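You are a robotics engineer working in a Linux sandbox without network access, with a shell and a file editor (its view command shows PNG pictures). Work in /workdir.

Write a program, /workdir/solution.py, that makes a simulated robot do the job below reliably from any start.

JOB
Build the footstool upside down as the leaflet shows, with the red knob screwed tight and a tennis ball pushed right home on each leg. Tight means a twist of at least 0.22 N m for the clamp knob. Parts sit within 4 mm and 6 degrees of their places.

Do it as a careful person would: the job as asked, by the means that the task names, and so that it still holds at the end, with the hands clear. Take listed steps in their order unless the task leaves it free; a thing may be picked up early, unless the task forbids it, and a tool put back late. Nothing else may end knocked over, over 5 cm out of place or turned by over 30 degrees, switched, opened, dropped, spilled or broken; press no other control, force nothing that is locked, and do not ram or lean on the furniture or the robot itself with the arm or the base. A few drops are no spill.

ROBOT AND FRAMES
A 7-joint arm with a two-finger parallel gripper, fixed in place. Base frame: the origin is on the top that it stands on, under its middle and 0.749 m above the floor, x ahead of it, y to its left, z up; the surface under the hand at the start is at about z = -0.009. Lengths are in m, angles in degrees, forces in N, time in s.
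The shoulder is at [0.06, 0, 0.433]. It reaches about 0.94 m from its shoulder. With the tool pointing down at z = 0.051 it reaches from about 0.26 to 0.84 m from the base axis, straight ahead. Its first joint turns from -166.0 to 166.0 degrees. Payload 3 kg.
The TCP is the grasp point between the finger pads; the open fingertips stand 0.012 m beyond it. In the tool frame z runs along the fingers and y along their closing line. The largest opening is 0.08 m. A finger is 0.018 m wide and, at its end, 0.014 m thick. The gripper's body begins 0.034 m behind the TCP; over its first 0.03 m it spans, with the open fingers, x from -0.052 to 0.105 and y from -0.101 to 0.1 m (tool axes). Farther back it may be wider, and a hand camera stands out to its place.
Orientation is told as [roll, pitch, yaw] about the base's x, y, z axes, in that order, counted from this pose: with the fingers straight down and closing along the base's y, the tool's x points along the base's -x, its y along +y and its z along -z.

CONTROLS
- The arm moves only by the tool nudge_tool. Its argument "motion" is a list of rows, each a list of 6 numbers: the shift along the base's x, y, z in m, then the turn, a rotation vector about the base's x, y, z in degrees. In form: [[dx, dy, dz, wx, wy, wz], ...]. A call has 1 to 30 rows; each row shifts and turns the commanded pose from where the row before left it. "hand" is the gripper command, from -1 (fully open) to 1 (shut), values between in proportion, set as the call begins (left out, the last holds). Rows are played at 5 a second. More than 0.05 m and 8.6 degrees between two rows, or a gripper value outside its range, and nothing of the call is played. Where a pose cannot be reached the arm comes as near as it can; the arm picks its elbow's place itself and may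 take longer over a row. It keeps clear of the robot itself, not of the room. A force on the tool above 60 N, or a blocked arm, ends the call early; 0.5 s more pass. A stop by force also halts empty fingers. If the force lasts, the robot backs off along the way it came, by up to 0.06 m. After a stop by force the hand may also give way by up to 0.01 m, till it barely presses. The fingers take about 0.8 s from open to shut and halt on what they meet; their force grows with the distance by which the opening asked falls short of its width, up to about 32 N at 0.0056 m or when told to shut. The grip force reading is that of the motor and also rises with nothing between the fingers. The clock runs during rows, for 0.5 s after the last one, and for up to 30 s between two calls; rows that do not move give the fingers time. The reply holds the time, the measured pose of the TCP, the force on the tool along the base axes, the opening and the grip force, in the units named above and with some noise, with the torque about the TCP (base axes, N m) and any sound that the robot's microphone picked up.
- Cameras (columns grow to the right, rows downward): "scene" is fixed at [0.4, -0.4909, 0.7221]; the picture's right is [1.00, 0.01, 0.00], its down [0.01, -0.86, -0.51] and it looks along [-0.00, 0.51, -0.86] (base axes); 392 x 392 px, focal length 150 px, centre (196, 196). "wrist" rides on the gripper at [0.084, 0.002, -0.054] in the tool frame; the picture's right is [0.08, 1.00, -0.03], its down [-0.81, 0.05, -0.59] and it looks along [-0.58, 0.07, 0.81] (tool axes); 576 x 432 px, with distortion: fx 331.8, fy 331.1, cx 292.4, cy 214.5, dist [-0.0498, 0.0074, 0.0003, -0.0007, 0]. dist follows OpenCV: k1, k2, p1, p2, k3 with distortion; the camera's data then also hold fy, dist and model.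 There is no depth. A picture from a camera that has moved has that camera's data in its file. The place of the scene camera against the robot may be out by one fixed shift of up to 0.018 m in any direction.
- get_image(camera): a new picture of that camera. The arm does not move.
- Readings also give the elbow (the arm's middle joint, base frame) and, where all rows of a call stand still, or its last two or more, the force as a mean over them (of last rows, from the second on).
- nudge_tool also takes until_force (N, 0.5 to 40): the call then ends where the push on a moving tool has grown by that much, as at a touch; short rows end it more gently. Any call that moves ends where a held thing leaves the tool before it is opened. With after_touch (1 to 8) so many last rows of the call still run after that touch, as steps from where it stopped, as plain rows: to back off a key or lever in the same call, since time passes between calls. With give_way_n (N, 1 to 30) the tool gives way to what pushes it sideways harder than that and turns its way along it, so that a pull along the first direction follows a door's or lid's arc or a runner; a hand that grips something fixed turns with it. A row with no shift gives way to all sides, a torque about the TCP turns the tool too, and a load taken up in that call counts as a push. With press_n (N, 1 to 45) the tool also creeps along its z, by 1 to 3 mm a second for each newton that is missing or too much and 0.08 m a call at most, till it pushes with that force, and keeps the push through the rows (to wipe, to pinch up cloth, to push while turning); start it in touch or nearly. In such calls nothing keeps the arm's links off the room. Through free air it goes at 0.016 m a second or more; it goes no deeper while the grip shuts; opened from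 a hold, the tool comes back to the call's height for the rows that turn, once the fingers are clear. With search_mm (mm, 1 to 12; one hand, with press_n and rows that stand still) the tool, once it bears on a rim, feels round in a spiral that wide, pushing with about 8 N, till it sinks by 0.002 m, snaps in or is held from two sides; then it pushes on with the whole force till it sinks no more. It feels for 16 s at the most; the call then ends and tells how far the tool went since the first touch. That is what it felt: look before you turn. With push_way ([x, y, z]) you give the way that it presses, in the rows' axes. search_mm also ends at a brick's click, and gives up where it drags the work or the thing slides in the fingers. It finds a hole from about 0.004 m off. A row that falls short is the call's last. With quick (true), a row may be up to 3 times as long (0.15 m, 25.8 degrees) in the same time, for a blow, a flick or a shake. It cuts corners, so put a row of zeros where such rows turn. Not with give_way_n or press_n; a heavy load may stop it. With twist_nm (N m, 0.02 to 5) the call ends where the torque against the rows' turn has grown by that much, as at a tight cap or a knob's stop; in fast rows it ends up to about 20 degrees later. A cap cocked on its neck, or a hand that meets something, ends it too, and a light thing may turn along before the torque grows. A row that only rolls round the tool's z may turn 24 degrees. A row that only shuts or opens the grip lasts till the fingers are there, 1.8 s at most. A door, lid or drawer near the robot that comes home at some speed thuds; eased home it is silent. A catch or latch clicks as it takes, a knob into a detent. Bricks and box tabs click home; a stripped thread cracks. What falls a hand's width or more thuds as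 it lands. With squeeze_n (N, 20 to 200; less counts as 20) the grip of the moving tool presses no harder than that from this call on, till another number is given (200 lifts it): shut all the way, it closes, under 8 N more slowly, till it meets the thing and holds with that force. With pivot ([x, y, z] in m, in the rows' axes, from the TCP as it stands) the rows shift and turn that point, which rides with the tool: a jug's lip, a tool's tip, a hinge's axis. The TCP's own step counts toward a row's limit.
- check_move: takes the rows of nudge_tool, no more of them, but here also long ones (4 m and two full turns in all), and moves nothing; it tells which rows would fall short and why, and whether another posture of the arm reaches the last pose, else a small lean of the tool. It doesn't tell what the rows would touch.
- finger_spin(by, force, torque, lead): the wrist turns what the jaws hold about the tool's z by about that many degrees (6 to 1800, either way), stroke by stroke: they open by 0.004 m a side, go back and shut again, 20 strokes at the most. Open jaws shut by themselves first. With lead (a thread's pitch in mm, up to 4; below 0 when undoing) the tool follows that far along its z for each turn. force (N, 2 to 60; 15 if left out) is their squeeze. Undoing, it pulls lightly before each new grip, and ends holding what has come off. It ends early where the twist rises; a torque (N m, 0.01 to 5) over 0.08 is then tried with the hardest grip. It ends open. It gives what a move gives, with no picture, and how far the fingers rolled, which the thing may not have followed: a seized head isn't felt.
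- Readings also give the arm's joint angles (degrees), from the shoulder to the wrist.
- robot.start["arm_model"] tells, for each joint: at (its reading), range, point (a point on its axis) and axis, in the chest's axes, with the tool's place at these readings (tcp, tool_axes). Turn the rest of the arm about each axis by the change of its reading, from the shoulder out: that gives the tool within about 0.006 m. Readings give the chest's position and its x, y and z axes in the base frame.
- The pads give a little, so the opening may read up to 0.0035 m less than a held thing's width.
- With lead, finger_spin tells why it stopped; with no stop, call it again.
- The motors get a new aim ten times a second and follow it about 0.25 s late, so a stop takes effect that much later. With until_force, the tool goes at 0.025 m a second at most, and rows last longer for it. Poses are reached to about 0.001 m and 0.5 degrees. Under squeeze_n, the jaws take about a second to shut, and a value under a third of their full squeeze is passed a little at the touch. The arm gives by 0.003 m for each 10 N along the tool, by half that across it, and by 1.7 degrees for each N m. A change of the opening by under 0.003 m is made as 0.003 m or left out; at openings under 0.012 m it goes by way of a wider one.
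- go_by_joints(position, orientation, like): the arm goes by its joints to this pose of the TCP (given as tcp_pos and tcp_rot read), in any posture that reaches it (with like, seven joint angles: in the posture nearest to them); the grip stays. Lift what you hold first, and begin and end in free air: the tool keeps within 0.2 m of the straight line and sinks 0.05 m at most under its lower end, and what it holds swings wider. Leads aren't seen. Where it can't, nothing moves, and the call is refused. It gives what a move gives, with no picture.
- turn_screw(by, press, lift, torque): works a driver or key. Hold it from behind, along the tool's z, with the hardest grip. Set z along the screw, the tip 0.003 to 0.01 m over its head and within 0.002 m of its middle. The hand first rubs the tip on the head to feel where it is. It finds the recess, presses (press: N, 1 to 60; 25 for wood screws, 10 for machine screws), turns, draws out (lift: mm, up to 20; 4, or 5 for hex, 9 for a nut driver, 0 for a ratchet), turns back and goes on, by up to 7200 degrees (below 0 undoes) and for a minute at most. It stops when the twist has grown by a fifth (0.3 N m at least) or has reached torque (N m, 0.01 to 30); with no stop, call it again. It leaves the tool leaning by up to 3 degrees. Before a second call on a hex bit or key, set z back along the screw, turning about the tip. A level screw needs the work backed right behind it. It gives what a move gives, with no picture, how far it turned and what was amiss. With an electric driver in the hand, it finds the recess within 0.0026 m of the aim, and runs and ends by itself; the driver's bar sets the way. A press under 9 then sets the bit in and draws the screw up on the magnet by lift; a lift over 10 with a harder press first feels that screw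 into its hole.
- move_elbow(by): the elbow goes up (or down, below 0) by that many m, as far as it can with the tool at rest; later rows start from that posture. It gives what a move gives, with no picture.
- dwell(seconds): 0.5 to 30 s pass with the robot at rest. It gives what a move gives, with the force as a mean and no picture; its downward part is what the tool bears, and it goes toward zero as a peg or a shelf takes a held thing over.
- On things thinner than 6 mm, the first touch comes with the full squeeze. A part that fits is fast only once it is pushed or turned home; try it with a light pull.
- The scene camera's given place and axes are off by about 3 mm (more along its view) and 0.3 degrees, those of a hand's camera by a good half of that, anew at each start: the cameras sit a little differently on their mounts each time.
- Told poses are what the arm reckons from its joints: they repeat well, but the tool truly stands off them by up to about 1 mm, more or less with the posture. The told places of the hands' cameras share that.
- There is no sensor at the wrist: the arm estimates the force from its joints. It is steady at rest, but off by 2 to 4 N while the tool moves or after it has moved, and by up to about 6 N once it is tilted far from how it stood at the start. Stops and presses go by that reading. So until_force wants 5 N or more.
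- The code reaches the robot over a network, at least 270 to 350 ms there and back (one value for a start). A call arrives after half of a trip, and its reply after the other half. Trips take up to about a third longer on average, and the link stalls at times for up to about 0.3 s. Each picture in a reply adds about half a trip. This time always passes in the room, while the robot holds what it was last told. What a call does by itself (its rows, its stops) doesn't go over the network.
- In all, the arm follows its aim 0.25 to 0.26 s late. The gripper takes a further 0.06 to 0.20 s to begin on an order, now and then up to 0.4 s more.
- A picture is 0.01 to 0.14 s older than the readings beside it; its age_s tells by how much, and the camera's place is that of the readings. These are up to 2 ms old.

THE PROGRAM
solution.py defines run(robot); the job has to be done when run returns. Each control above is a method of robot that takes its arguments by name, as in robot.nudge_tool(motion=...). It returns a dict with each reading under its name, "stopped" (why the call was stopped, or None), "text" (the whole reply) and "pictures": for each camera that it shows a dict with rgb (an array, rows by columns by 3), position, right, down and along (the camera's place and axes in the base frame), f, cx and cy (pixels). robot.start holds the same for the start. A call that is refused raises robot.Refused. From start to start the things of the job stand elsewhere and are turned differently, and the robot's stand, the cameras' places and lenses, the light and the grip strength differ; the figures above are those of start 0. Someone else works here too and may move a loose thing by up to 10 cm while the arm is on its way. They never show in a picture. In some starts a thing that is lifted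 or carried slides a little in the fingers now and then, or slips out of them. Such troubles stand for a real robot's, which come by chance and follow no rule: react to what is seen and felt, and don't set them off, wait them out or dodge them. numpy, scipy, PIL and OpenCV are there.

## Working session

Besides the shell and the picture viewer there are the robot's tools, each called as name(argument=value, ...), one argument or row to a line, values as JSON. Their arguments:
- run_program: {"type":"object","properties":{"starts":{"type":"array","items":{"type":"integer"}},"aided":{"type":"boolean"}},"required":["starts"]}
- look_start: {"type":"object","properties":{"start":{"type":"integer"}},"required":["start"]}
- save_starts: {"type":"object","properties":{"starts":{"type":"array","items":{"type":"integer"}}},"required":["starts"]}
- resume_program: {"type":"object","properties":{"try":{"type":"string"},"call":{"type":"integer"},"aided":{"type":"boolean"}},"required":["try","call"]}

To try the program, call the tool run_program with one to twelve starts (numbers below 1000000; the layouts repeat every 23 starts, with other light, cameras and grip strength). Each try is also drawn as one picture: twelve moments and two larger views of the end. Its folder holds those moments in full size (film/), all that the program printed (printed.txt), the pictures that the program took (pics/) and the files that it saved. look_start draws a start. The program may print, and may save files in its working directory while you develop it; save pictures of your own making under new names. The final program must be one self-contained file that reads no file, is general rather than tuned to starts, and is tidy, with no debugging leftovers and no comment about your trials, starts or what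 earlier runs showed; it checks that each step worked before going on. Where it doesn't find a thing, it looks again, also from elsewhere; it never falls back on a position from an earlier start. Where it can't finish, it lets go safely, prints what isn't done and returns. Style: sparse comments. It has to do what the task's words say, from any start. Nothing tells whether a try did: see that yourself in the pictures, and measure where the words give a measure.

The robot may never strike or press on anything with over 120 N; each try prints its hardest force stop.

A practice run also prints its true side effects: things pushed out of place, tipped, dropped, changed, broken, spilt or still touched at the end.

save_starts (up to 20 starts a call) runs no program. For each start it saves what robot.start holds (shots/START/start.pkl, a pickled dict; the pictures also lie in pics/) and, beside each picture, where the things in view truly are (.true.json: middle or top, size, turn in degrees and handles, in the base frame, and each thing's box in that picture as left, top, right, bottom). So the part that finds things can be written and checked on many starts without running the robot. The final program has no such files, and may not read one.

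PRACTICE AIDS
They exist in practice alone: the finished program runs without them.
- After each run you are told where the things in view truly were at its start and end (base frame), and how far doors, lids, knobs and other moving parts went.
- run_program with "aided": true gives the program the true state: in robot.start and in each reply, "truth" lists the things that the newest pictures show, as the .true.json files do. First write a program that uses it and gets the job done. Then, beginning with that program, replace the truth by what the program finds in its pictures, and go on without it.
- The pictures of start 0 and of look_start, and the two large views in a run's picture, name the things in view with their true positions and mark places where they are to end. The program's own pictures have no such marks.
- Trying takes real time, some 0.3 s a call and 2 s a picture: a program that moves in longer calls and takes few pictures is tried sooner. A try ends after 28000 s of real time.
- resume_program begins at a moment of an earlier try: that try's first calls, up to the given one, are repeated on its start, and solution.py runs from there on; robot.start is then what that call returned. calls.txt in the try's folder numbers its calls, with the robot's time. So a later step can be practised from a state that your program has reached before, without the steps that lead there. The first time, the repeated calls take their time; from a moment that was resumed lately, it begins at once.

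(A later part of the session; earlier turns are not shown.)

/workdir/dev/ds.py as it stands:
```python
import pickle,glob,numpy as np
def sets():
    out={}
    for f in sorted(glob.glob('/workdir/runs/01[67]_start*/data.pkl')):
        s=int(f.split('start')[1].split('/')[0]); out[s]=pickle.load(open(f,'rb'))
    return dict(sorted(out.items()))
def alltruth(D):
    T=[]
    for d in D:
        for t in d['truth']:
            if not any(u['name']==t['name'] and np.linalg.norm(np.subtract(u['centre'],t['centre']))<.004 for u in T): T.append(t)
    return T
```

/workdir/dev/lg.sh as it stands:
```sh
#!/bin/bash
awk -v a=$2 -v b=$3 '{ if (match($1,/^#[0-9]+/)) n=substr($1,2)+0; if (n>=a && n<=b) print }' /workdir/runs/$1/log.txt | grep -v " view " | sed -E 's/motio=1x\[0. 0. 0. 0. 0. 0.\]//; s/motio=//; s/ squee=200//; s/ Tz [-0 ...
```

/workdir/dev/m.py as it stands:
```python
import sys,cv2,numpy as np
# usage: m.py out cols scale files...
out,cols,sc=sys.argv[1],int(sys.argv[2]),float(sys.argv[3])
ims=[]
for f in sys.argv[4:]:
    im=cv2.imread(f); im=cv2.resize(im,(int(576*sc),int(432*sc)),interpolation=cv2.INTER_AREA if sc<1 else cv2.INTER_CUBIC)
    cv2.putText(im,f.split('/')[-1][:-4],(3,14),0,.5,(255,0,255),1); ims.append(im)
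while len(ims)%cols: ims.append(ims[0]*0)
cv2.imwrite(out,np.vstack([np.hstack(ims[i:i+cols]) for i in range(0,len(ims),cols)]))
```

```bash
cd /workdir/dev; python3 ev.py 066; ./lg.sh 066_start1002 134 215 190
```

```text
== 066_start1002 #65 stuck; #404 TIGHT 0.2957142857142857 [0.35, 0.3, 0.16, 0.24, 0.26, 0.23, 0.26]; #447 TIGHT 0.3278571428571429 [0.4, 0.33]; #562 The footstool is built.
== 066_start1003 #53 findseat; #88 got leg tilt 0.0/0 pitch 30; #362 TIGHT 0.5385714285714286 [0.22, 0.54, 0.63]; #403 got ball tilt 0.0/0 pitch 30; #481 The footstool is built.
 #134 nudge hand=0.05 -> [595.5 56. 148.7] [0.1 10.1 -170.8] F [0.1 -0.9 1.3] gap 38.3 
 #135 nudge 5x[0.1 0.1 95.8 ] -> [595.3 55.8 244.9] [0.1 10.1 -170.8] F [0.6 0.3 -0.4] gap 38.3 
 SEAT True seat [511.7 81.2 -5.8] s1.00 tool [-0.2 -0.2 -0.2] tilt 0.0/0
 INSPECT leg 3 -1.0
STEP brace 0 at #136 cpu 57
 #137 nudge hand=-1.0 -> [595.6 55.9 245. ] [0.1 10.1 -170.8] F [0.2 -0.1 -0.4] gap 80.1 
 #138 go_by [34 -2 -42 159 -13 42 -191] -> [370.6 -51.1 205.1] [-0.2 -19.8 -164.7] F [1.6 0.3 -0.2] gap 80.1 
 #140 go_by [19 -7 -58 162 2 41 -160] -> [309. -168.7 205.3] [0. -20.1 119.7] F [1.6 0.6 0.3] gap 80.1 
 FOUND brace [263.5 -69.3 -2.3] s0.98 tool [0.3 0.5 0.8] tilt 0.0/0
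 FOUND knob [396.6 -126.4 -1.6] s0.99 tool [0. 0.5 -0.5] tilt 0.0/0
 #142 nudge hand=-0.5 -> [309.2 -168.5 205.3] [0.1 -20. 120.1] F [1.5 0.9 0.2] gap 60.1 
 #143 go_by [-43 32 27 172 35 -19 -183] -> [267.6 -73.8 69.4] [0.1 -6. 131. ] F [0.7 -0.1 -0.4] gap 60.1 
 #145 nudge 16x[-4. 4.8 -61.5 ] until=8 -> [263.6 -69.4 11.3] [0. -6.1 131. ] F [0.9 -0.6 1.3] gap 60.1 row 16: 
 #146 nudge hand=1.0 squee=36 -> [263.3 -69.9 11.3] [0. -6. 131.] F [0.6 0.1 1.3] gap 41.8 
 #147 nudge 7x[0. 0. 65. ] -> [263. -70. 76.1] [0. -6. 131.] F [0.9 -0.5 -1.8] gap 41.8 
 GOT brace [263.5 -69.3 -2.3] s0.98 tool [8.1 -1. 65.3] tilt 0.0/0
 #148 nudge 9x[110. 2.4 62.9 7.8 -7.3 -1.3] -> [372.8 -67. 139.8] [-10.6 -7.1 131.1] F [0.8 1.3 -1.2] gap 41.8 
 #149 go_by [-66 16 48 167 16 3 -166] -> [373.4 -67.6 139. ] [-10.6 -7.2 131.1] F [1.4 0.4 -1.7] gap 41.8 
 #150 nudge 6x[25.2 -49.3 57.1 -8. 7.2 1.3] -> [398.6 -116.7 196.7] [0. -6.3 131.1] F [1.2 -0.4 -1.9] gap 41.6 
 #151 nudge 15x[113. 197.4 43.2 -0. 0. -12.2] -> [512.4 81.2 239. ] [0. -6.2 118.8] F [2. -0.9 -1.3] gap 41.6 
 #152 go_by [16 6 -6 144 12 33 -119] -> [511.7 80.9 239.5] [0. -6. 118.9] F [1.1 0.4 -1.4] gap 41.6 
 #153 nudge 2x[0. -0. -25. ] -> [511.9 80.8 214.8] [0. -6. 118.9] F [1.4 -0.3 -1.3] gap 41.6 
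 SEAT True seat [511.6 81.1 -5.8] s1.00 tool [-0.3 0.2 -0.1] tilt 0.0/0
 HELD brace [511.9 80.9 201.4] s0.97 tool [1.4 -0.2 0. ] tilt 0.0/0
 #155 nudge 1x[-0.1 -0. -15. ] -> [511.6 80.7 199.1] [0.1 -6. 118.9] F [0.8 0. -1.5] gap 41.6 
 #156 nudge 30x[0. 0. -94.5 ] until=8 -> [512.5 80.8 112.1] [0. -5.9 118.9] F [1.2 -0.5 0.8] gap 41.6 row 30: 
 LETGO brace [512.5 80.9 98.7] s0.97 tool [1.2 0.1 -0.3] tilt 0.1/0
 #157 nudge hand=-0.5 -> [512. 81. 112.] [0. -5.9 118.9] F [0.5 0. 0.1] gap 59.6 
 #158 nudge 7x[-0.5 0.2 132.1 ] -> [510.8 80.9 244.4] [0. -5.9 118.8] F [1.9 -0.9 -1. ] gap 59.6 
 SEAT True seat [511.5 81.2 -5.8] s1.00 tool [-0.4 0.3 -0.1] tilt 0.0/0
 INSPECT brace 0 -1.7
STEP knob 0 at #159 cpu 64
 #160 nudge hand=-1.0 -> [511. 81.1 244.3] [0. -5.9 118.9] F [2.4 -0.8 -0.6] gap 79.6 
 #161 go_by [-25 -5 0 160 0 25 -145] -> [405.3 -159.9 234.9] [-0.1 -0.1 120.1] F [1.3 0. 0.4] gap 79.6 
 #163 go_by [-15 -7 0 162 0 25 90] -> [414.3 -96.6 235. ] [0. -0.2 -105. ] F [0.1 -1.9 -0.9] gap 79.6 
 FOUND knob [396.4 -126.6 -2. ] s0.99 tool [-0.5 0.5 0. ] tilt 0.0/0
 #165 nudge hand=-0.275 -> [414.3 -96.6 235. ] [0. -0.2 -104.9] F [0.3 -1.7 -0.8] gap 50.6 
 #166 go_by [-9 17 -6 160 24 4 102] -> [396.9 -126.8 128.3] [-0.1 0.2 -140.7] F [2. -0.4 0.5] gap 50.6 
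 #167 go_by [-19 28 3 156 23 -4 102] -> [396.5 -126.6 77.9] [-0.2 -0.1 -140.5] F [0.2 0. -0.3] gap 50.6 
 #169 nudge 15x[-0.1 0.2 -59.7 ] until=8 -> [396.4 -126.2 17.8] [-0.1 0. -140.5] F [0.8 -0.5 2.8] gap 50.6 
 #170 nudge hand=1.0 squee=24 -> [396.4 -126.2 17.9] [-0.1 0. -140.5] F [1.5 -0.8 1. ] gap 31.2 
 #171 nudge 7x[0. 0. 65. ] -> [396.3 -126.2 82.6] [-0.1 0. -140.5] F [0.5 -1.2 -1.2] gap 31.2 
 GOT knob [396.4 -126.6 -2. ] s0.99 tool [-0.1 0.8 65. ] tilt 0.0/0
 #172 nudge 5x[-0.3 0.3 79.3 0.1 0.1 0.1] -> [395.9 -126.3 162.4] [-0.2 0. -140.3] F [0.5 -1.4 -1.3] gap 31.2 
 #173 nudge 19x[115.4 207.4 183. 0. -4.5 78.8] -> [511.6 81.1 346.2] [0.1 -0.1 -61.4] F [0.3 -0.9 -0.5] gap 31.2 
 #174 nudge 10x[-0. 0. -170. ] -> [511.5 80.9 175.2] [-0.1 0. -61.5] F [1.2 -0.6 0.2] gap 31.2 
 SEAT True seat [511.7 81.1 -5.8] s1.00 tool [0.3 -0.2 -0.2] tilt 0.0/0
 HELD knob [511.6 80.7 155.7] s0.99 tool [-0.5 0.4 0.4] tilt 0.1/0
 #176 nudge 1x[0.2 -0. -15. 0. 0. 0.1] -> [512.1 81.1 160.7] [-0.1 0. -61.5] F [-0.1 0.1 0.1] gap 31.2 
 #177 nudge 12x[0. 0. -28. ] until=8 -> [511.6 81.2 140.7] [-0.2 0. -61.5] F [1.3 -0.3 0.9] gap 31.2 row 10: 
 LETGO knob [511.6 81. 121.2] s0.99 tool [-0.3 0.6 -1.1] tilt 0.2/0
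 #178 nudge hand=-0.275 -> [511.5 81.2 140.6] [-0.2 0. -61.5] F [1. -0.8 0.4] gap 51.3 
 #179 nudge 6x[-0.1 0. 103.5 ] -> [511. 81.4 245.2] [-0.1 0. -61.5] F [0.4 -0.9 -0.3] gap 51.3 
 SEAT True seat [511.2 81. -5.8] s0.98 tool [-0.1 0.2 -0.2] tilt 0.0/0
 INSPECT knob 0 5.9
 #181 go_by [10 11 0 145 0 23 0] -> [511.4 81.5 200.1] [0. 0.2 10.1] F [0.3 -1. -0.2] gap 51.3 
 #182 nudge 10x[-0. 0. -60. 0. 0. 59.9] -> [511.1 81.1 139.7] [0.1 0.2 70.3] F [0.6 -1. 0.9] gap 51.3 
 #183 nudge hand=1.0 squee=20 -> [511.5 80.9 139.8] [0. 0.2 70.2] F [1.5 -1.3 1.4] gap 32.1 
 #184 nudge 15x[0. 0. 0. 0. 0. -120.] twist=0.18 -> [511.3 81.2 139.5] [0. 0.2 -12.8] F [0. 0.1 0.3] gap 32.1 row 11: the torque grew by the amount asked; 
 #185 nudge hand=-0.275 -> [511.3 81.2 139.5] [0. 0.2 -12.8] F [0.5 -0.1 0.5] gap 51.3 
 SEAT True seat [511.3 80.9 -5.8] s0.88 tool [-0.3 0. -0.2] tilt 0.0/0
 #187 nudge 14x[0. -0.3 0.6 0.1 -0.2 82.9] -> [511.3 81.4 139.5] [0. 0.1 70. ] F [1.3 -0.7 -0.4] gap 51.3 
 #188 nudge hand=1.0 squee=20 -> [511.6 81.2 139.4] [0.1 0.1 69.7] F [0.9 -0.6 -0.5] gap 31.7 
 #189 nudge 15x[0. 0. 0. 0. 0. -120.] twist=0.18 -> [511.6 81. 138.9] [-0.1 0. -50.3] F [1.1 -0.5 -0.8] gap 31.7 
 #190 nudge hand=-0.275 -> [511.6 81.2 140. ] [-0.2 0. -50.3] F [1. -0.6 -0.4] gap 50.6 
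 SEAT True seat [511.3 81.1 -5.8] s1.00 tool [-0.1 0.3 -0.2] tilt 0.0/0
 #192 nudge 20x[-0. 0.2 0. -0. -0. 120. ] -> [511.5 81.3 139.7] [-0.1 0.2 70.1] F [1.2 -0.1 -1.2] gap 50.6 
 #193 nudge hand=1.0 squee=20 -> [511.5 81.2 139.7] [-0.1 0.2 69.9] F [0.8 0.2 -0.9] gap 31.5 
 #194 nudge 15x[0. 0. 0. 0. 0. -120.] twist=0.18 -> [511.5 81.3 139.1] [-0.2 0. -50.2] F [-0.3 0.3 0.5] gap 31.5 
 #195 nudge hand=-0.275 -> [511.4 81.3 139.1] [0.1 0. -50.3] F [0.6 0.3 -0.6] gap 51.5 
 SEAT True seat [511.3 81.1 -5.8] s1.00 tool [-0.1 0.3 -0.2] tilt 0.0/0
 #197 nudge 20x[0. -0. 0. -0. -0. 120.] -> [511.1 81.2 139.2] [0. 0.2 69.8] F [0.8 -0.3 0.6] gap 51.5 
 #198 nudge hand=1.0 squee=20 -> [511.5 81.1 139.3] [-0.1 0.1 69.9] F [1. -0.4 -0.2] gap 31.2 
 #199 nudge 15x[0. 0. 0. 0. 0. -120.] twist=0.18 -> [511.5 81.3 139. ] [0.1 0.1 -50.2] F [0.9 -0.7 -0.1] gap 31.2 
 #200 nudge hand=-0.275 -> [511.4 81.4 140. ] [0.1 0.1 -50.2] F [0.6 0.1 0.2] gap 51.3 
 SEAT True seat [511.4 81.1 -5.8] s1.00 tool [-0.2 0.4 -0.2] tilt 0.0/0
 #202 nudge 20x[0.1 0. 0. -0. -0. 120. ] -> [511.1 81.7 139.2] [0.2 0. 69.9] F [0.8 -0.9 -0.1] gap 51.3 
 #203 nudge hand=1.0 squee=20 -> [511.5 81.6 139.2] [0.1 0. 69.7] F [0.5 -1.8 -0.4] gap 31.2 
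 #204 nudge 15x[0. 0. 0. 0. 0. -120.] twist=0.18 -> [512. 81.2 138.9] [0.2 -0.2 -50.2] F [3.7 -3.1 -0.8] gap 31.2 
 #205 nudge hand=-0.275 -> [511. 81.9 139.8] [0.2 -0.2 -50.3] F [0.2 0.1 -0.4] gap 51.3 
 SEAT True seat [511.1 80.9 -5.8] s1.00 tool [-0.1 0. -0.2] tilt 0.0/0
 #207 nudge 20x[-0.3 -0.2 0. -0. -0. 120. ] -> [511.2 81.4 139.4] [0. -0.1 70.1] F [0.9 -0.7 -0.5] gap 51.3 
 #208 nudge hand=1.0 squee=20 -> [511.2 81.3 139.2] [0.1 -0.1 69.8] F [0.5 -0.1 -0.4] gap 31.2 
 #209 nudge 15x[0. 0. 0. 0. 0. -120.] twist=0.18 -> [511.2 81.3 139.1] [0.2 -0.2 45.5] F [0.9 -0.6 -0.2] gap 31.2 row 4: the torque grew by the amount asked; t 
 #210 nudge hand=-0.275 -> [511.2 81.3 139.1] [0.2 -0.2 45.5] F [1. -0.3 -0.4] gap 51.3 
 SEAT True seat [511.4 81. -5.8] s0.93 tool [-0.3 -0.3 -0.2] tilt 0.0/0
 #212 nudge 5x[0.2 -0.3 1. -0.3 -0.1 24.6] -> [511.7 81.2 140. ] [0. 0. 70.3] F [-0.4 -1.3 0.1] gap 51.3 
 #213 nudge hand=1.0 squee=20 -> [511.6 81.2 139.9] [0. 0. 70.2] F [-0.2 -1.3 -0.1] gap 31.7 
 #214 nudge 15x[0. 0. 0. 0. 0. -120.] twist=0.18 -> [511.6 81.4 139.6] [-0.2 0. -49.8] F [2.2 -0.6 0. ] gap 31.5 
 #215 nudge hand=-0.275 -> [511.5 80.7 140.1] [-0.2 0. -49.8] F [1.9 0.3 0. ] gap 51.5 
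```

```bash
cd /workdir; cd runs/065_start1003/pics; L=($(ls *_wrist.png)); python3 /workdir/dev/m.py /workdir/tmp/a.png 5 0.5 ${L[@]:50:25}; cat ${L[50]%.png}.json | head -c 900
```

```text
{"position": [0.3833, -0.2305, 0.3016], "right": [-0.8563, -0.516, -0.0216], "down": [-0.4399, 0.7069, 0.5539], "along": [-0.2706, 0.4839, -0.8323], "f": 353.4, "cx": 302.1, "cy": 220.7, "fy": 353.9, "dist": [-0.0526, 0.0256, -0.0, 0.0002, 0], "model": "radial", "age_s": 0.11}
```

View /workdir/tmp/a.png

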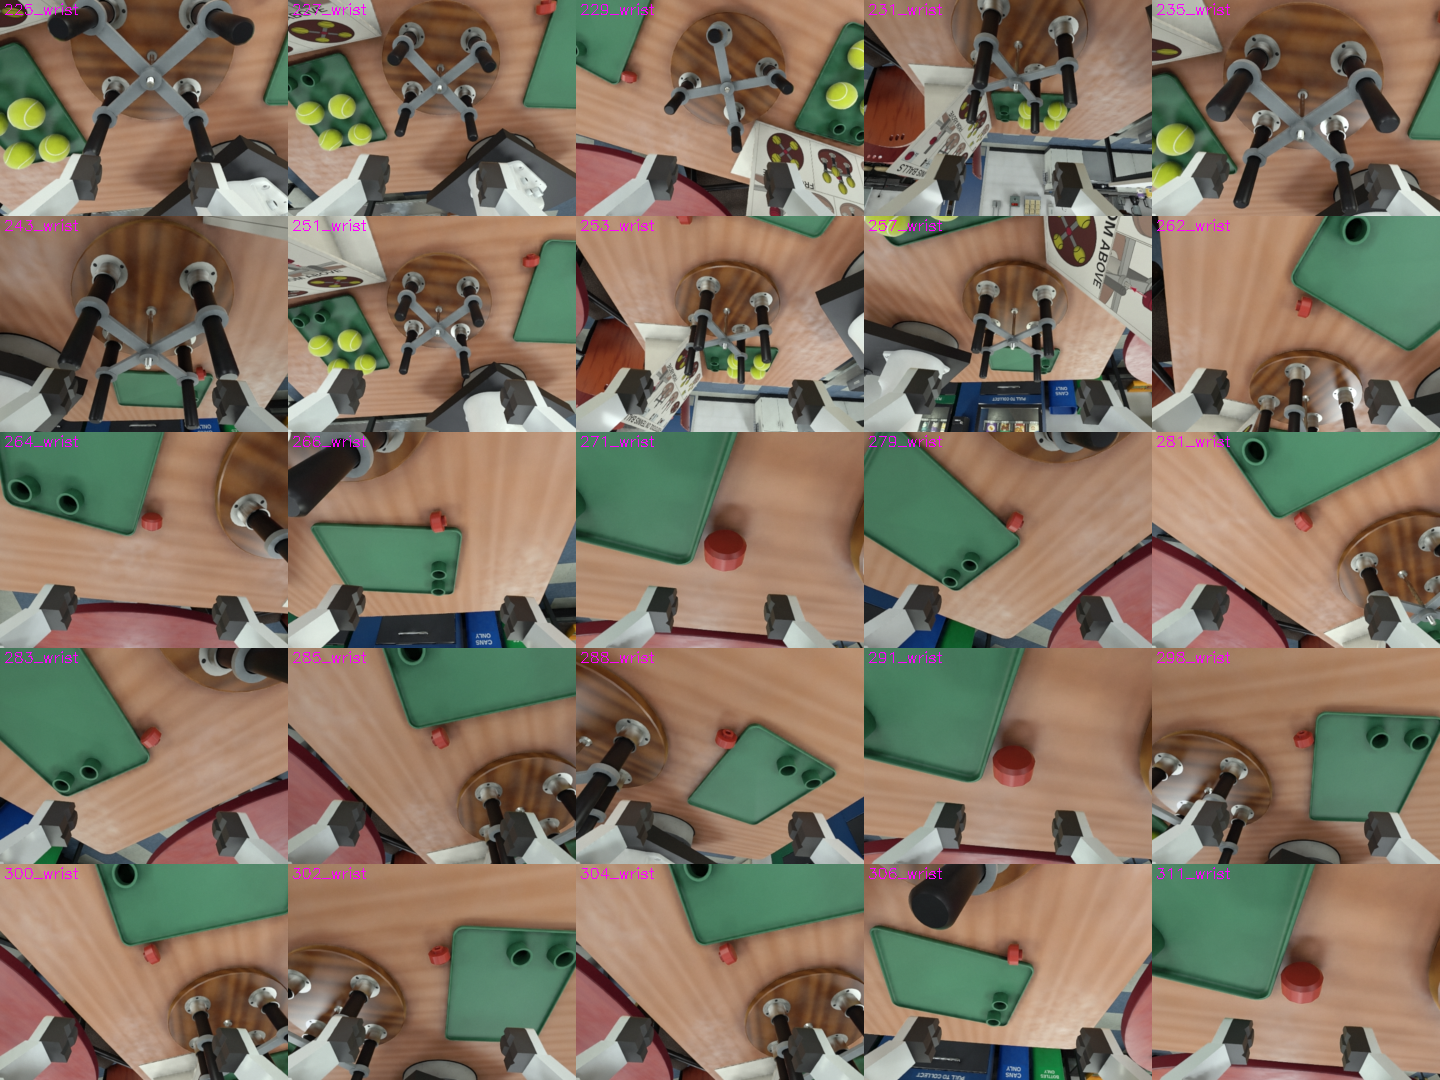

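```bash
cd /workdir; cd runs/065_start1003/pics; L=($(ls *_wrist.png)); python3 /workdir/dev/m.py /workdir/tmp/a.png 2 1 ${L[@]:48:2}
```

```text
(no output)
```

View /workdir/tmp/a.png

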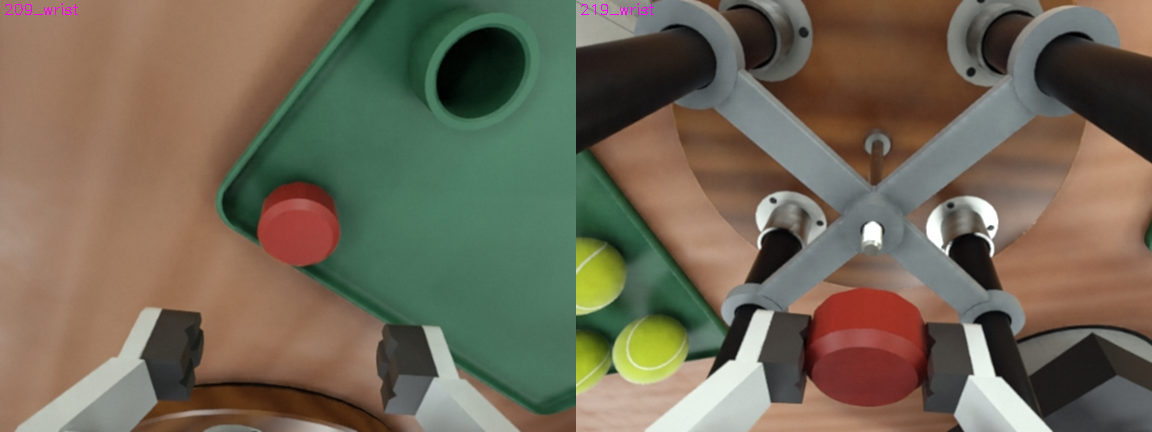

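```bash
cd /workdir/dev; cat lib.py | head -70; sed -n 1,157p src/3_vision.py
```

```text
import glob,os
_src=''.join(open(f).read()+'\n\n' for f in sorted(glob.glob('/workdir/dev/src/*.py')))
open(f'/workdir/dev/.b{os.getpid()}','w').write(_src.rstrip()+'\n'); os.replace(f'/workdir/dev/.b{os.getpid()}','/workdir/dev/built.py')
from built import *
from ds import *
np.set_printoptions(precision=2,suppress=True,linewidth=200)
def mkview(d,mount):
    st=d['state']; return View(d['pic'],np.array(st['tcp_pos']),Rotation.from_euler('xyz',st['tcp_rot'],degrees=True).as_matrix()@DOWN,st['finger_gap'],mount)
def truethings(T):
    k=[t for t in T if 'seat' in t['name']]; k=k[0]['size'][0]/.26 if k else 1
    out=[]
    for t in T:
        n=t['name'].split()[-1]
        if n=='tray': continue
        p=np.array([*t['centre'][:2],t['foot_top_z'][0]])
        if n=='ball': p[2]=t['foot_top_z'][1]-BALL_RADIUS*k
        out.append(Thing(n,p,turn(2,t['yaw']),k if n!='leaflet' else t['size'][0]/.405))
    return out
def overlay(v,things,others=(),s=3,crop=True,size=None):
    im=cv2.resize(np.clip(v.rgb,0,255).astype('u1')[...,::-1],None,fx=s,fy=s,interpolation=cv2.INTER_CUBIC); U=[]
    for t in things:
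        P,N=v.outline(t,[o for o in others if o is not t])
        if not len(P): continue
        uv=v.pixels(P); o=v.edges(t.kind,uv,N,3); U.append(uv)
        for a,b in zip((uv+.5)*s-.5,o): cv2.circle(im,tuple(np.round(a).astype(int)),1,(0,255,0) if abs(b)<1.3 else (255,0,255),-1)
    if crop and U:
        U=np.vstack(U)*s; c=(U.min(0)+U.max(0))/2; w=int((U.max(0)-U.min(0)).max()+60); im=cv2.getRectSubPix(im,(w,w),tuple(np.round(c)))
    return cv2.resize(im,size,interpolation=cv2.INTER_AREA) if size else im
def sheet(ims,cols,f='/workdir/tmp/a.png'):
    ims=list(ims)
    while len(ims)%cols: ims.append(ims[0]*0)
    cv2.imwrite(f,np.vstack([np.hstack(ims[i:i+cols]) for i in range(0,len(ims),cols)]))
class Run:
    def __init__(s,d):
        s.dir=d if d.startswith('/') else '/workdir/runs/'+d; s.name=s.dir.split('/')[-1]; s.D=pickle.load(open(s.dir+'/data.pkl','rb'))
        s.files=sorted(glob.glob(s.dir+'/pics/*_wrist.png'),key=lambda f:int(f.split('/')[-1].split('_')[0])); s.V=s.D['views']; s.files=s.files[-len(s.V):]; s.seat=Thing(**s.D['seat']); s.k=s.seat.scale
        s.leaflet=s.D['leaflet'] and Thing(**s.D['leaflet'])
    def view(s,i):
        p,*a=s.V[i]['args']; return View(dict(p,rgb=cv2.imread(s.files[i])[...,::-1]),*a,s.q(i),np.r_[s.D['mount'],np.zeros(5)][:11])
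    def q(s,i):
        if 'q' not in s.V[i]:
            import re
            q=np.array([0,0,0,135,0,40,0.])
            for l in open(s.dir+'/log.txt'):
                m=re.match(r'  #(\d+) go_by \[(.*?)\]',l)
                if m: q=np.array(m.group(2).split(),float)
                m=re.match(r'  #(\d+) view (\d+)',l)
                if m:
                    d=s.V[int(m.group(2))]; d['q']=q if norm(forward(q)[0]-d['args'][1])<.03 else inverse(*d['args'][1:3],np.array(0.))[0]
        return s.V[i]['q']
    def truth(s,i,kind=None): return [t for t in s.V[i]['truth'] if kind is None or t['name'].split()[-1]==kind]
    def at(s,n): return min(range(len(s.V)),key=lambda i:abs(s.V[i]['n']-n))
def runs(pat): return [Run(os.path.dirname(f)) for f in sorted(glob.glob(f'/workdir/runs/{pat}/data.pkl'))]
# ---------------------------------------------------------------- measuring in pictures

FINGER = [block([-0.011, 0.011], [-0.001, 0.016], [-0.013, 0.013]),
          np.vstack([block([-0.011, 0.011], [0, 0.017], [0.012]), block([-0.013, 0.013], [0, 0.029], [-0.025, -0.04])])]


class View:
    """A picture of the wrist camera. All views share `flaws`, the errors of the camera's mount and of joints 2 to 6."""

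    def __init__(self, picture, tcp, tool, gap, q, flaws):
        self.rgb = cv2.GaussianBlur(np.asarray(picture['rgb'], np.float32), (0, 0), 0.7)
        self.size = np.array(self.rgb.shape[1::-1])
        self.told_eye = np.array(picture['position'], float)
        axes = np.array([picture['right'], picture['down'], picture['along']], float).T
        self.told_axes = Rotation.from_matrix(axes).as_matrix()
        self.focal = np.array([picture['f'], picture.get('fy', picture['f'])])
        self.centre = np.array([picture['cx'], picture['cy']]) - 0.5
        self.distortion = picture.get('dist', np.zeros(5))
        self.tcp, self.tool, self.flaws = tcp, tool, flaws
        self.fingers = [tcp + ((f + [0, gap / 2, 0]) * [1, side, 1]) @ tool.T for f in FINGER for side in (-1, 1)]
        places, tools, _ = forward(q + 0.01 * np.vstack([np.zeros(7), np.eye(7)[1:6]]))
        pins = turned(tools[0], tools[1:]) / 0.01
        swings = np.stack([np.cross(pins, self.told_eye - tcp), pins], 1) @ self.told_axes
        self.effects = np.vstack([np.eye(6), swings.reshape(5, 6)])  # of each flaw on the camera, with the TCP as told
        self.strays = (places[1:] - places[0]) / np.radians(0.01)  # of the TCP; they count only while calibrating

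    @property
    def eye(self):
        return self.told_eye + self.told_axes @ (self.flaws @ self.effects)[:3]

    def pixels(self, points, change=np.zeros(11)):
        off = (self.flaws + change) @ self.effects
        c = ((points - (self.told_eye + change[6:] @ self.strays)) @ self.told_axes - off[:3]) @ rotation(off[3:])
        x, y = (c[..., i] / np.maximum(c[..., 2], 0.01) for i in (0, 1))
        k1, k2, p1, p2, k3 = self.distortion
        r = np.minimum(x * x + y * y, 2.0)
        gain = 1 + r * (k1 + r * (k2 + r * k3)) + 2 * (p1 * y + p2 * x)
        return np.stack([x * gain + p2 * r, y * gain + p1 * r], -1) * self.focal + self.centre

    def mask(self, pieces, margin=0):
        mask = np.zeros(self.rgb.shape[:2], np.uint8)
        for piece in pieces:
            cv2.fillConvexPoly(mask, cv2.convexHull(np.round(self.pixels(piece)).astype(np.int32)), 1)
        return cv2.dilate(mask, np.ones((2 * margin + 1,) * 2, np.uint8)) > 0

    @cached_property
    def blind(self):
        blind = self.mask(self.fingers, 4)
        blind[:3] = blind[-3:] = blind[:, :3] = blind[:, -3:] = True
        return blind

    @cached_property
    def cues(self):
        """For each kind a picture that is higher by about 1 or more on such a thing than around it."""
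        light = np.log(self.rgb + 10)
        r, g, b = np.moveaxis(light, -1, 0)
        metal = (light.min(-1) - 0.6 * light.max(-1)) / 0.25
        detail = np.abs(b - cv2.GaussianBlur(b, (0, 0), 3))
        felt = (g - b - 1.5 * np.maximum(r - g, 0) - 1.5 * np.maximum(g - r - 0.15, 0)) / 0.35
        cues = {'felt': felt, 'ball': felt + g / 0.35, 'glare': 5 * np.maximum(light.max(-1) - 5.38, 0),
                'knob': (r - g - 0.5 * np.abs(g - b)) / 0.3,
                'leg': (0.4 * light.min(-1) - 1.1 * light.max(-1) - np.maximum(2.5 * (g - r), r - g)) / 0.4,
                'leaflet': np.minimum(light.min(-1) - np.maximum(light.max(-1), np.median(r) - 0.4), -0.15) / 0.2,
                'print': np.minimum(cv2.GaussianBlur(np.minimum(detail, 0.2), (0, 0), 8) / 0.08, 1),
                'brace': metal, 'seat': metal}
        return {name: cue.astype(np.float16) for name, cue in cues.items()}

    def nearest(self, image, uv):
        i = np.clip(np.round(uv), 0, self.size - 1).astype(int)
        return image[i[..., 1], i[..., 0]]

    def screened(self, things):
        screens = [t.place(piece) for t in things if t.kind != 'seat' for piece in PIECES.get(t.kind, ())]
        screens += [t.place(piece) for t in things for piece in SCREENS.get(t.kind, ())]
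        return self.blind | self.mask(screens, 2)

    def outline(self, thing, others=()):
        """Points on the thing's unhidden outline, and their outward normals in the picture."""
        pieces = [thing.place(piece) for piece in PIECES[thing.kind]]
        points, normals = [], []
        for piece in pieces:
            uv = self.pixels(piece)
            order = cv2.convexHull(uv.astype(np.float32), returnPoints=False)[:, 0]
            order = np.append(order, order[0])
            sides = np.diff(uv[order], axis=0)
            run = np.append(0, np.cumsum(norm(sides)))
            stations = np.arange(min(1.5, run[-1] / 2), run[-1], 3.0)
            points.append(np.stack([np.interp(stations, run, c) for c in piece[order].T], -1))
            normals.append(unit(sides[np.searchsorted(run, stations) - 1])[:, ::-1] * [1, -1])
        points, normals = np.vstack(points), np.vstack(normals)
        uv = self.pixels(points)
        hidden = self.nearest(self.screened([*others] + [thing] * (thing.kind == 'seat')), uv)
        hidden |= self.nearest(self.mask(pieces), uv + 2 * normals)
        return points[~hidden], normals[~hidden]

    def edges(self, kind, uv, normals, reach):
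        """For each point, how far along its normal an edge of that kind of thing lies (NaN: nowhere)."""
        steps = np.arange(-reach - 3, reach + 3.1, 0.5)
        where = (uv[:, None] + steps[:, None] * normals[:, None]).astype(np.float32)
        colour, cue = (cv2.remap(image, where, None, cv2.INTER_CUBIC, borderMode=cv2.BORDER_REPLICATE)
                       for image in (self.rgb, self.cues[kind].astype(np.float32)))
        slope = norm(colour[:, 7:-5] - colour[:, 5:-7])
        total = np.cumsum(cue, 1)
        fall = (total[:, 5:-7] - total[:, :-12] - total[:, 11:-1] + total[:, 6:-6]) / 5
        before, here, after = slope[:, :-2], slope[:, 1:-1], slope[:, 2:]
        steps, fall = steps[7:-7], fall[:, 1:-1]
        merit = np.sqrt(here) * np.minimum(fall, 1.5) * np.exp(-(steps / reach) ** 2)
        merit *= (here >= before) & (here > after) & (here > 3) & (fall > 0.2)
        peak = steps + 0.25 * (after - before) / np.maximum(2 * here - before - after, 1e-6)
        return np.where(merit.max(1) > 0, peak[np.arange(len(uv)), merit.argmax(1)], np.nan)


def leeway(across=0.02, height=0.0, lean=0.0, yaw=0.0, scale=0.0):
    """Rows of likely changes to a thing: shift, turn and scale."""
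    return np.diag([across, across, height, *np.radians([lean, lean, yaw]), scale])


def fit(guess, views, freedom, others=(), reach=0.006, calibrate=False):
    """Moves the guess till its outline lies on the pictures' edges; `support` is the share of it that does."""
    flaws, swell = slice(7, -1), -1  # blur makes an outline look a little wider or narrower all round
    free = block_diag(freedom, calibrate * np.diag([0.002] * 2 + [0.003] * 4 + [0.002] * 5), 0.5)
    free = free[free.any(1)]
    x = np.zeros(len(free))
    support = 0.0
    for narrowing in (1, 1, 0.6, 0.35, 0.2, 0):
        thing = guess.varied(x @ free)
        matches, wanted = [], 0
        for view in views:
            points, normals = view.outline(thing, others)
            if len(points) < 8:
                continue
            uv = view.pixels(points, (x @ free)[flaws])
            width = np.clip(round(narrowing * reach * view.focal[0] / norm(thing.middle - view.eye)), 3, 30)
            offsets = view.edges(thing.kind, uv, normals, width)
            ok = np.isfinite(offsets)
            local = (points[ok] - thing.p) @ thing.rot / thing.scale
            matches.append((view, local, normals[ok], dot(uv, normals)[ok] + offsets[ok], np.full(ok.sum(), width / 4)))
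            wanted += len(points)
        if sum(len(match[1]) for match in matches) < 10:
            return replace(guess, support=0.0)

        def misses(x):
            change = x @ free
            trial = guess.varied(change)
            return np.concatenate([dot(view.pixels(trial.place(local), change[flaws]), normals) + change[swell] - goal
                                   for view, local, normals, goal, _ in matches])

        tolerance = np.concatenate([match[4] for match in matches])
        miss = misses(x)
        slopes = np.stack([misses(x + 1e-3 * e) - miss for e in np.eye(len(x))], -1) / 1e-3
        for _ in range(6):
            weighted = slopes.T * 0.25 / (1 + (miss / tolerance) ** 2)
            step = np.linalg.solve(weighted @ slopes + np.eye(len(x)), -weighted @ miss - x)
            x, miss = x + step, miss + slopes @ step
        support = np.sum(np.abs(miss) < 1.3) / wanted
    views[0].flaws += (x @ free)[flaws]
    return replace(guess.varied(x @ free), support=support)
```

```bash
cd /workdir/dev; cat src/2_parts.py; cat slid.txt | head -40
```

```text
# ---------------------------------------------------------------- the parts, at scale 1, from the middle of their feet

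SOCKETS = circle(0.0884, count=4, start=45)
SEAT_RADIUS, SEAT_TOP, SOCKET_FLOOR, SOCKET_RIM, ROD_TOP = 0.13, 0.02, 0.023, 0.053, 0.132
LEG_LENGTH, LEG_SHOULDER, LEG_WIDTH = 0.154, 0.082, 0.0236
BRACE_HEIGHT, RING_HEIGHT, RING_WIDTH = 0.015, 0.008, 0.032
KNOB_HEIGHT = 0.022
BALL_RADIUS, BALL_MIDDLE = 0.0312, 0.0285
TRAY_FLOOR = 0.004
HOLDERS = {'cup': (0.024, 0.018), 'peg': (0.016, 0.008)}  # height and radius; legs and balls come in these
LEAFLET = np.array([0.203, 0.093, 0.256])  # half width, half depth, height; it leans back toward +y


def lathe(*profile):
    return np.vstack([circle(radius, z) for radius, z in profile])


def block(xs, ys, zs):
    return np.stack(combinations(xs, ys, zs), -1)


def brace_pieces():
    section = block([0.01, 0.017], [0], [RING_HEIGHT])
    ring = [np.vstack([section @ turn(2, a + step).T for step in (0, 10, 20)]) for a in range(0, 360, 20)]
    arm = block([0, 0.075], [-0.0085, 0.0085], [0.0065])
    return ([lathe((0.012, 0.007), (0.012, BRACE_HEIGHT))] + [arm @ turn(2, heading(s)).T for s in SOCKETS]
            + [piece + s for s in SOCKETS for piece in ring])


# Each outline is that of a union of convex pieces. The seat is known by its sockets' flanges.
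PIECES = {
    'seat': [circle(0.026, SOCKET_FLOOR) + s for s in SOCKETS],
    'leg': [lathe((0.0108, 0), (LEG_WIDTH / 2, 0.002), (LEG_WIDTH / 2, LEG_SHOULDER)),
            lathe((0.009, LEG_SHOULDER), (0.009, 0.1503), (0.0065, LEG_LENGTH))],
    'brace': brace_pieces(),
    'knob': [lathe((0.0164, 0.006), (0.0164, 0.019), (0.013, KNOB_HEIGHT)), lathe((0.008, 0), (0.008, 0.006))],
    'ball': [lathe(*[(BALL_RADIUS * np.sin(a), BALL_RADIUS * np.cos(a)) for a in np.linspace(0, np.pi, 25)])],
}
# Pieces that hide what is behind them, but give no clear outline.
SCREENS = {
    'cup': [lathe((0.016, 0), (0.016, 0.024))],
    'seat': [lathe((0.016, SEAT_TOP), (0.016, SOCKET_RIM)) + s for s in SOCKETS]
    + [lathe((0.004, SEAT_TOP), (0.004, ROD_TOP))],
}
# Round-ended rods (from, to, radius) that cover a part as an obstacle.
RODS = {
    'seat': [(s + UP * SEAT_TOP, s + UP * 0.042, 0.018) for s in SOCKETS] + [(UP * SEAT_TOP, UP * 0.128, 0.005)],
    'leg': [(UP * 0.01, UP * 0.144, 0.011)],
    'brace': [(1.06 * s + UP * 0.006, -1.06 * s + UP * 0.006, 0.011) for s in SOCKETS[:2]],
    'knob': [(UP * 0.012, UP * 0.012, 0.017)],
    'ball': [(UP * 0, UP * 0, 0.032)],
}
MIDDLE = {'seat': SEAT_TOP, 'leg': LEG_LENGTH / 2, 'brace': BRACE_HEIGHT / 2, 'knob': KNOB_HEIGHT / 2, 'ball': 0.0}


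@dataclass(eq=False)
class Thing:
    """A part's pose. A ball counts from its centre, with its hole toward -z."""
    kind: str
    p: np.ndarray
    rot: np.ndarray = field(default_factory=lambda: np.eye(3))
    scale: float = 1.0
    support: float = 0.0

    def place(self, points):
        return self.p + self.scale * np.asarray(points) @ self.rot.T

    @property
    def axis(self):
        return self.rot[:, 2]

    @property
    def tilt(self):
        return between(self.axis, UP)

    @property
    def middle(self):
        return self.place(UP * MIDDLE[self.kind])

    @property
    def hull(self):
        return self.place(np.vstack([*PIECES[self.kind], np.zeros(3)]))

    def moved(self, rot, shift):
        return replace(self, p=rot @ self.p + shift, rot=rot @ self.rot)

    def varied(self, change):
        return replace(self, p=self.p + change[:3], rot=rotation(change[3:6]) @ self.rot, scale=self.scale + change[6])


def best(things):
    return max(things, key=lambda thing: thing.support, default=None)


def slid(thing, view, others):
    """Where a held thing is now; it may have slid along the pads or turned between them."""
    points, normals = view.outline(thing, others)
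    x, z, angle = combinations(np.arange(-6, 7, 1.5), np.arange(-6, 15, 1.5), np.arange(-14, 15, 0.7) * (thing.kind != 'ball'))
    rots = view.tool @ turn(1, angle) @ view.tool.T
    shifts = view.tcp - rots @ view.tcp + np.stack([x, 0 * x, z], -1) @ view.tool.T / 1000
    uv = view.pixels(points @ np.swapaxes(rots, 1, 2) + shifts[:, None])
    step = view.nearest(view.cues[thing.kind], uv - 3 * normals) - view.nearest(view.cues[thing.kind], uv + 3 * normals)
    best = np.argmax(np.clip(step, 0, 0.7).sum(1) - np.sqrt(x * x + z * z + angle * angle) / 2)
    freedom = np.diag([0.001, 0.0003, 0.001, 0.003, 0.015, 0.005]) @ block_diag(view.tool.T, view.tool.T, np.zeros((0, 1)))
    kept, moved = (fit(guess, [view], share * freedom[:3 if thing.kind == 'ball' else 6], others, reach=0)
                   for guess, share in ((thing, 0.1), (thing.moved(rots[best], shifts[best]), 1)))
    return moved if moved.support > max(kept.support + 0.04, 0.6) else replace(thing, support=kept.support)
```

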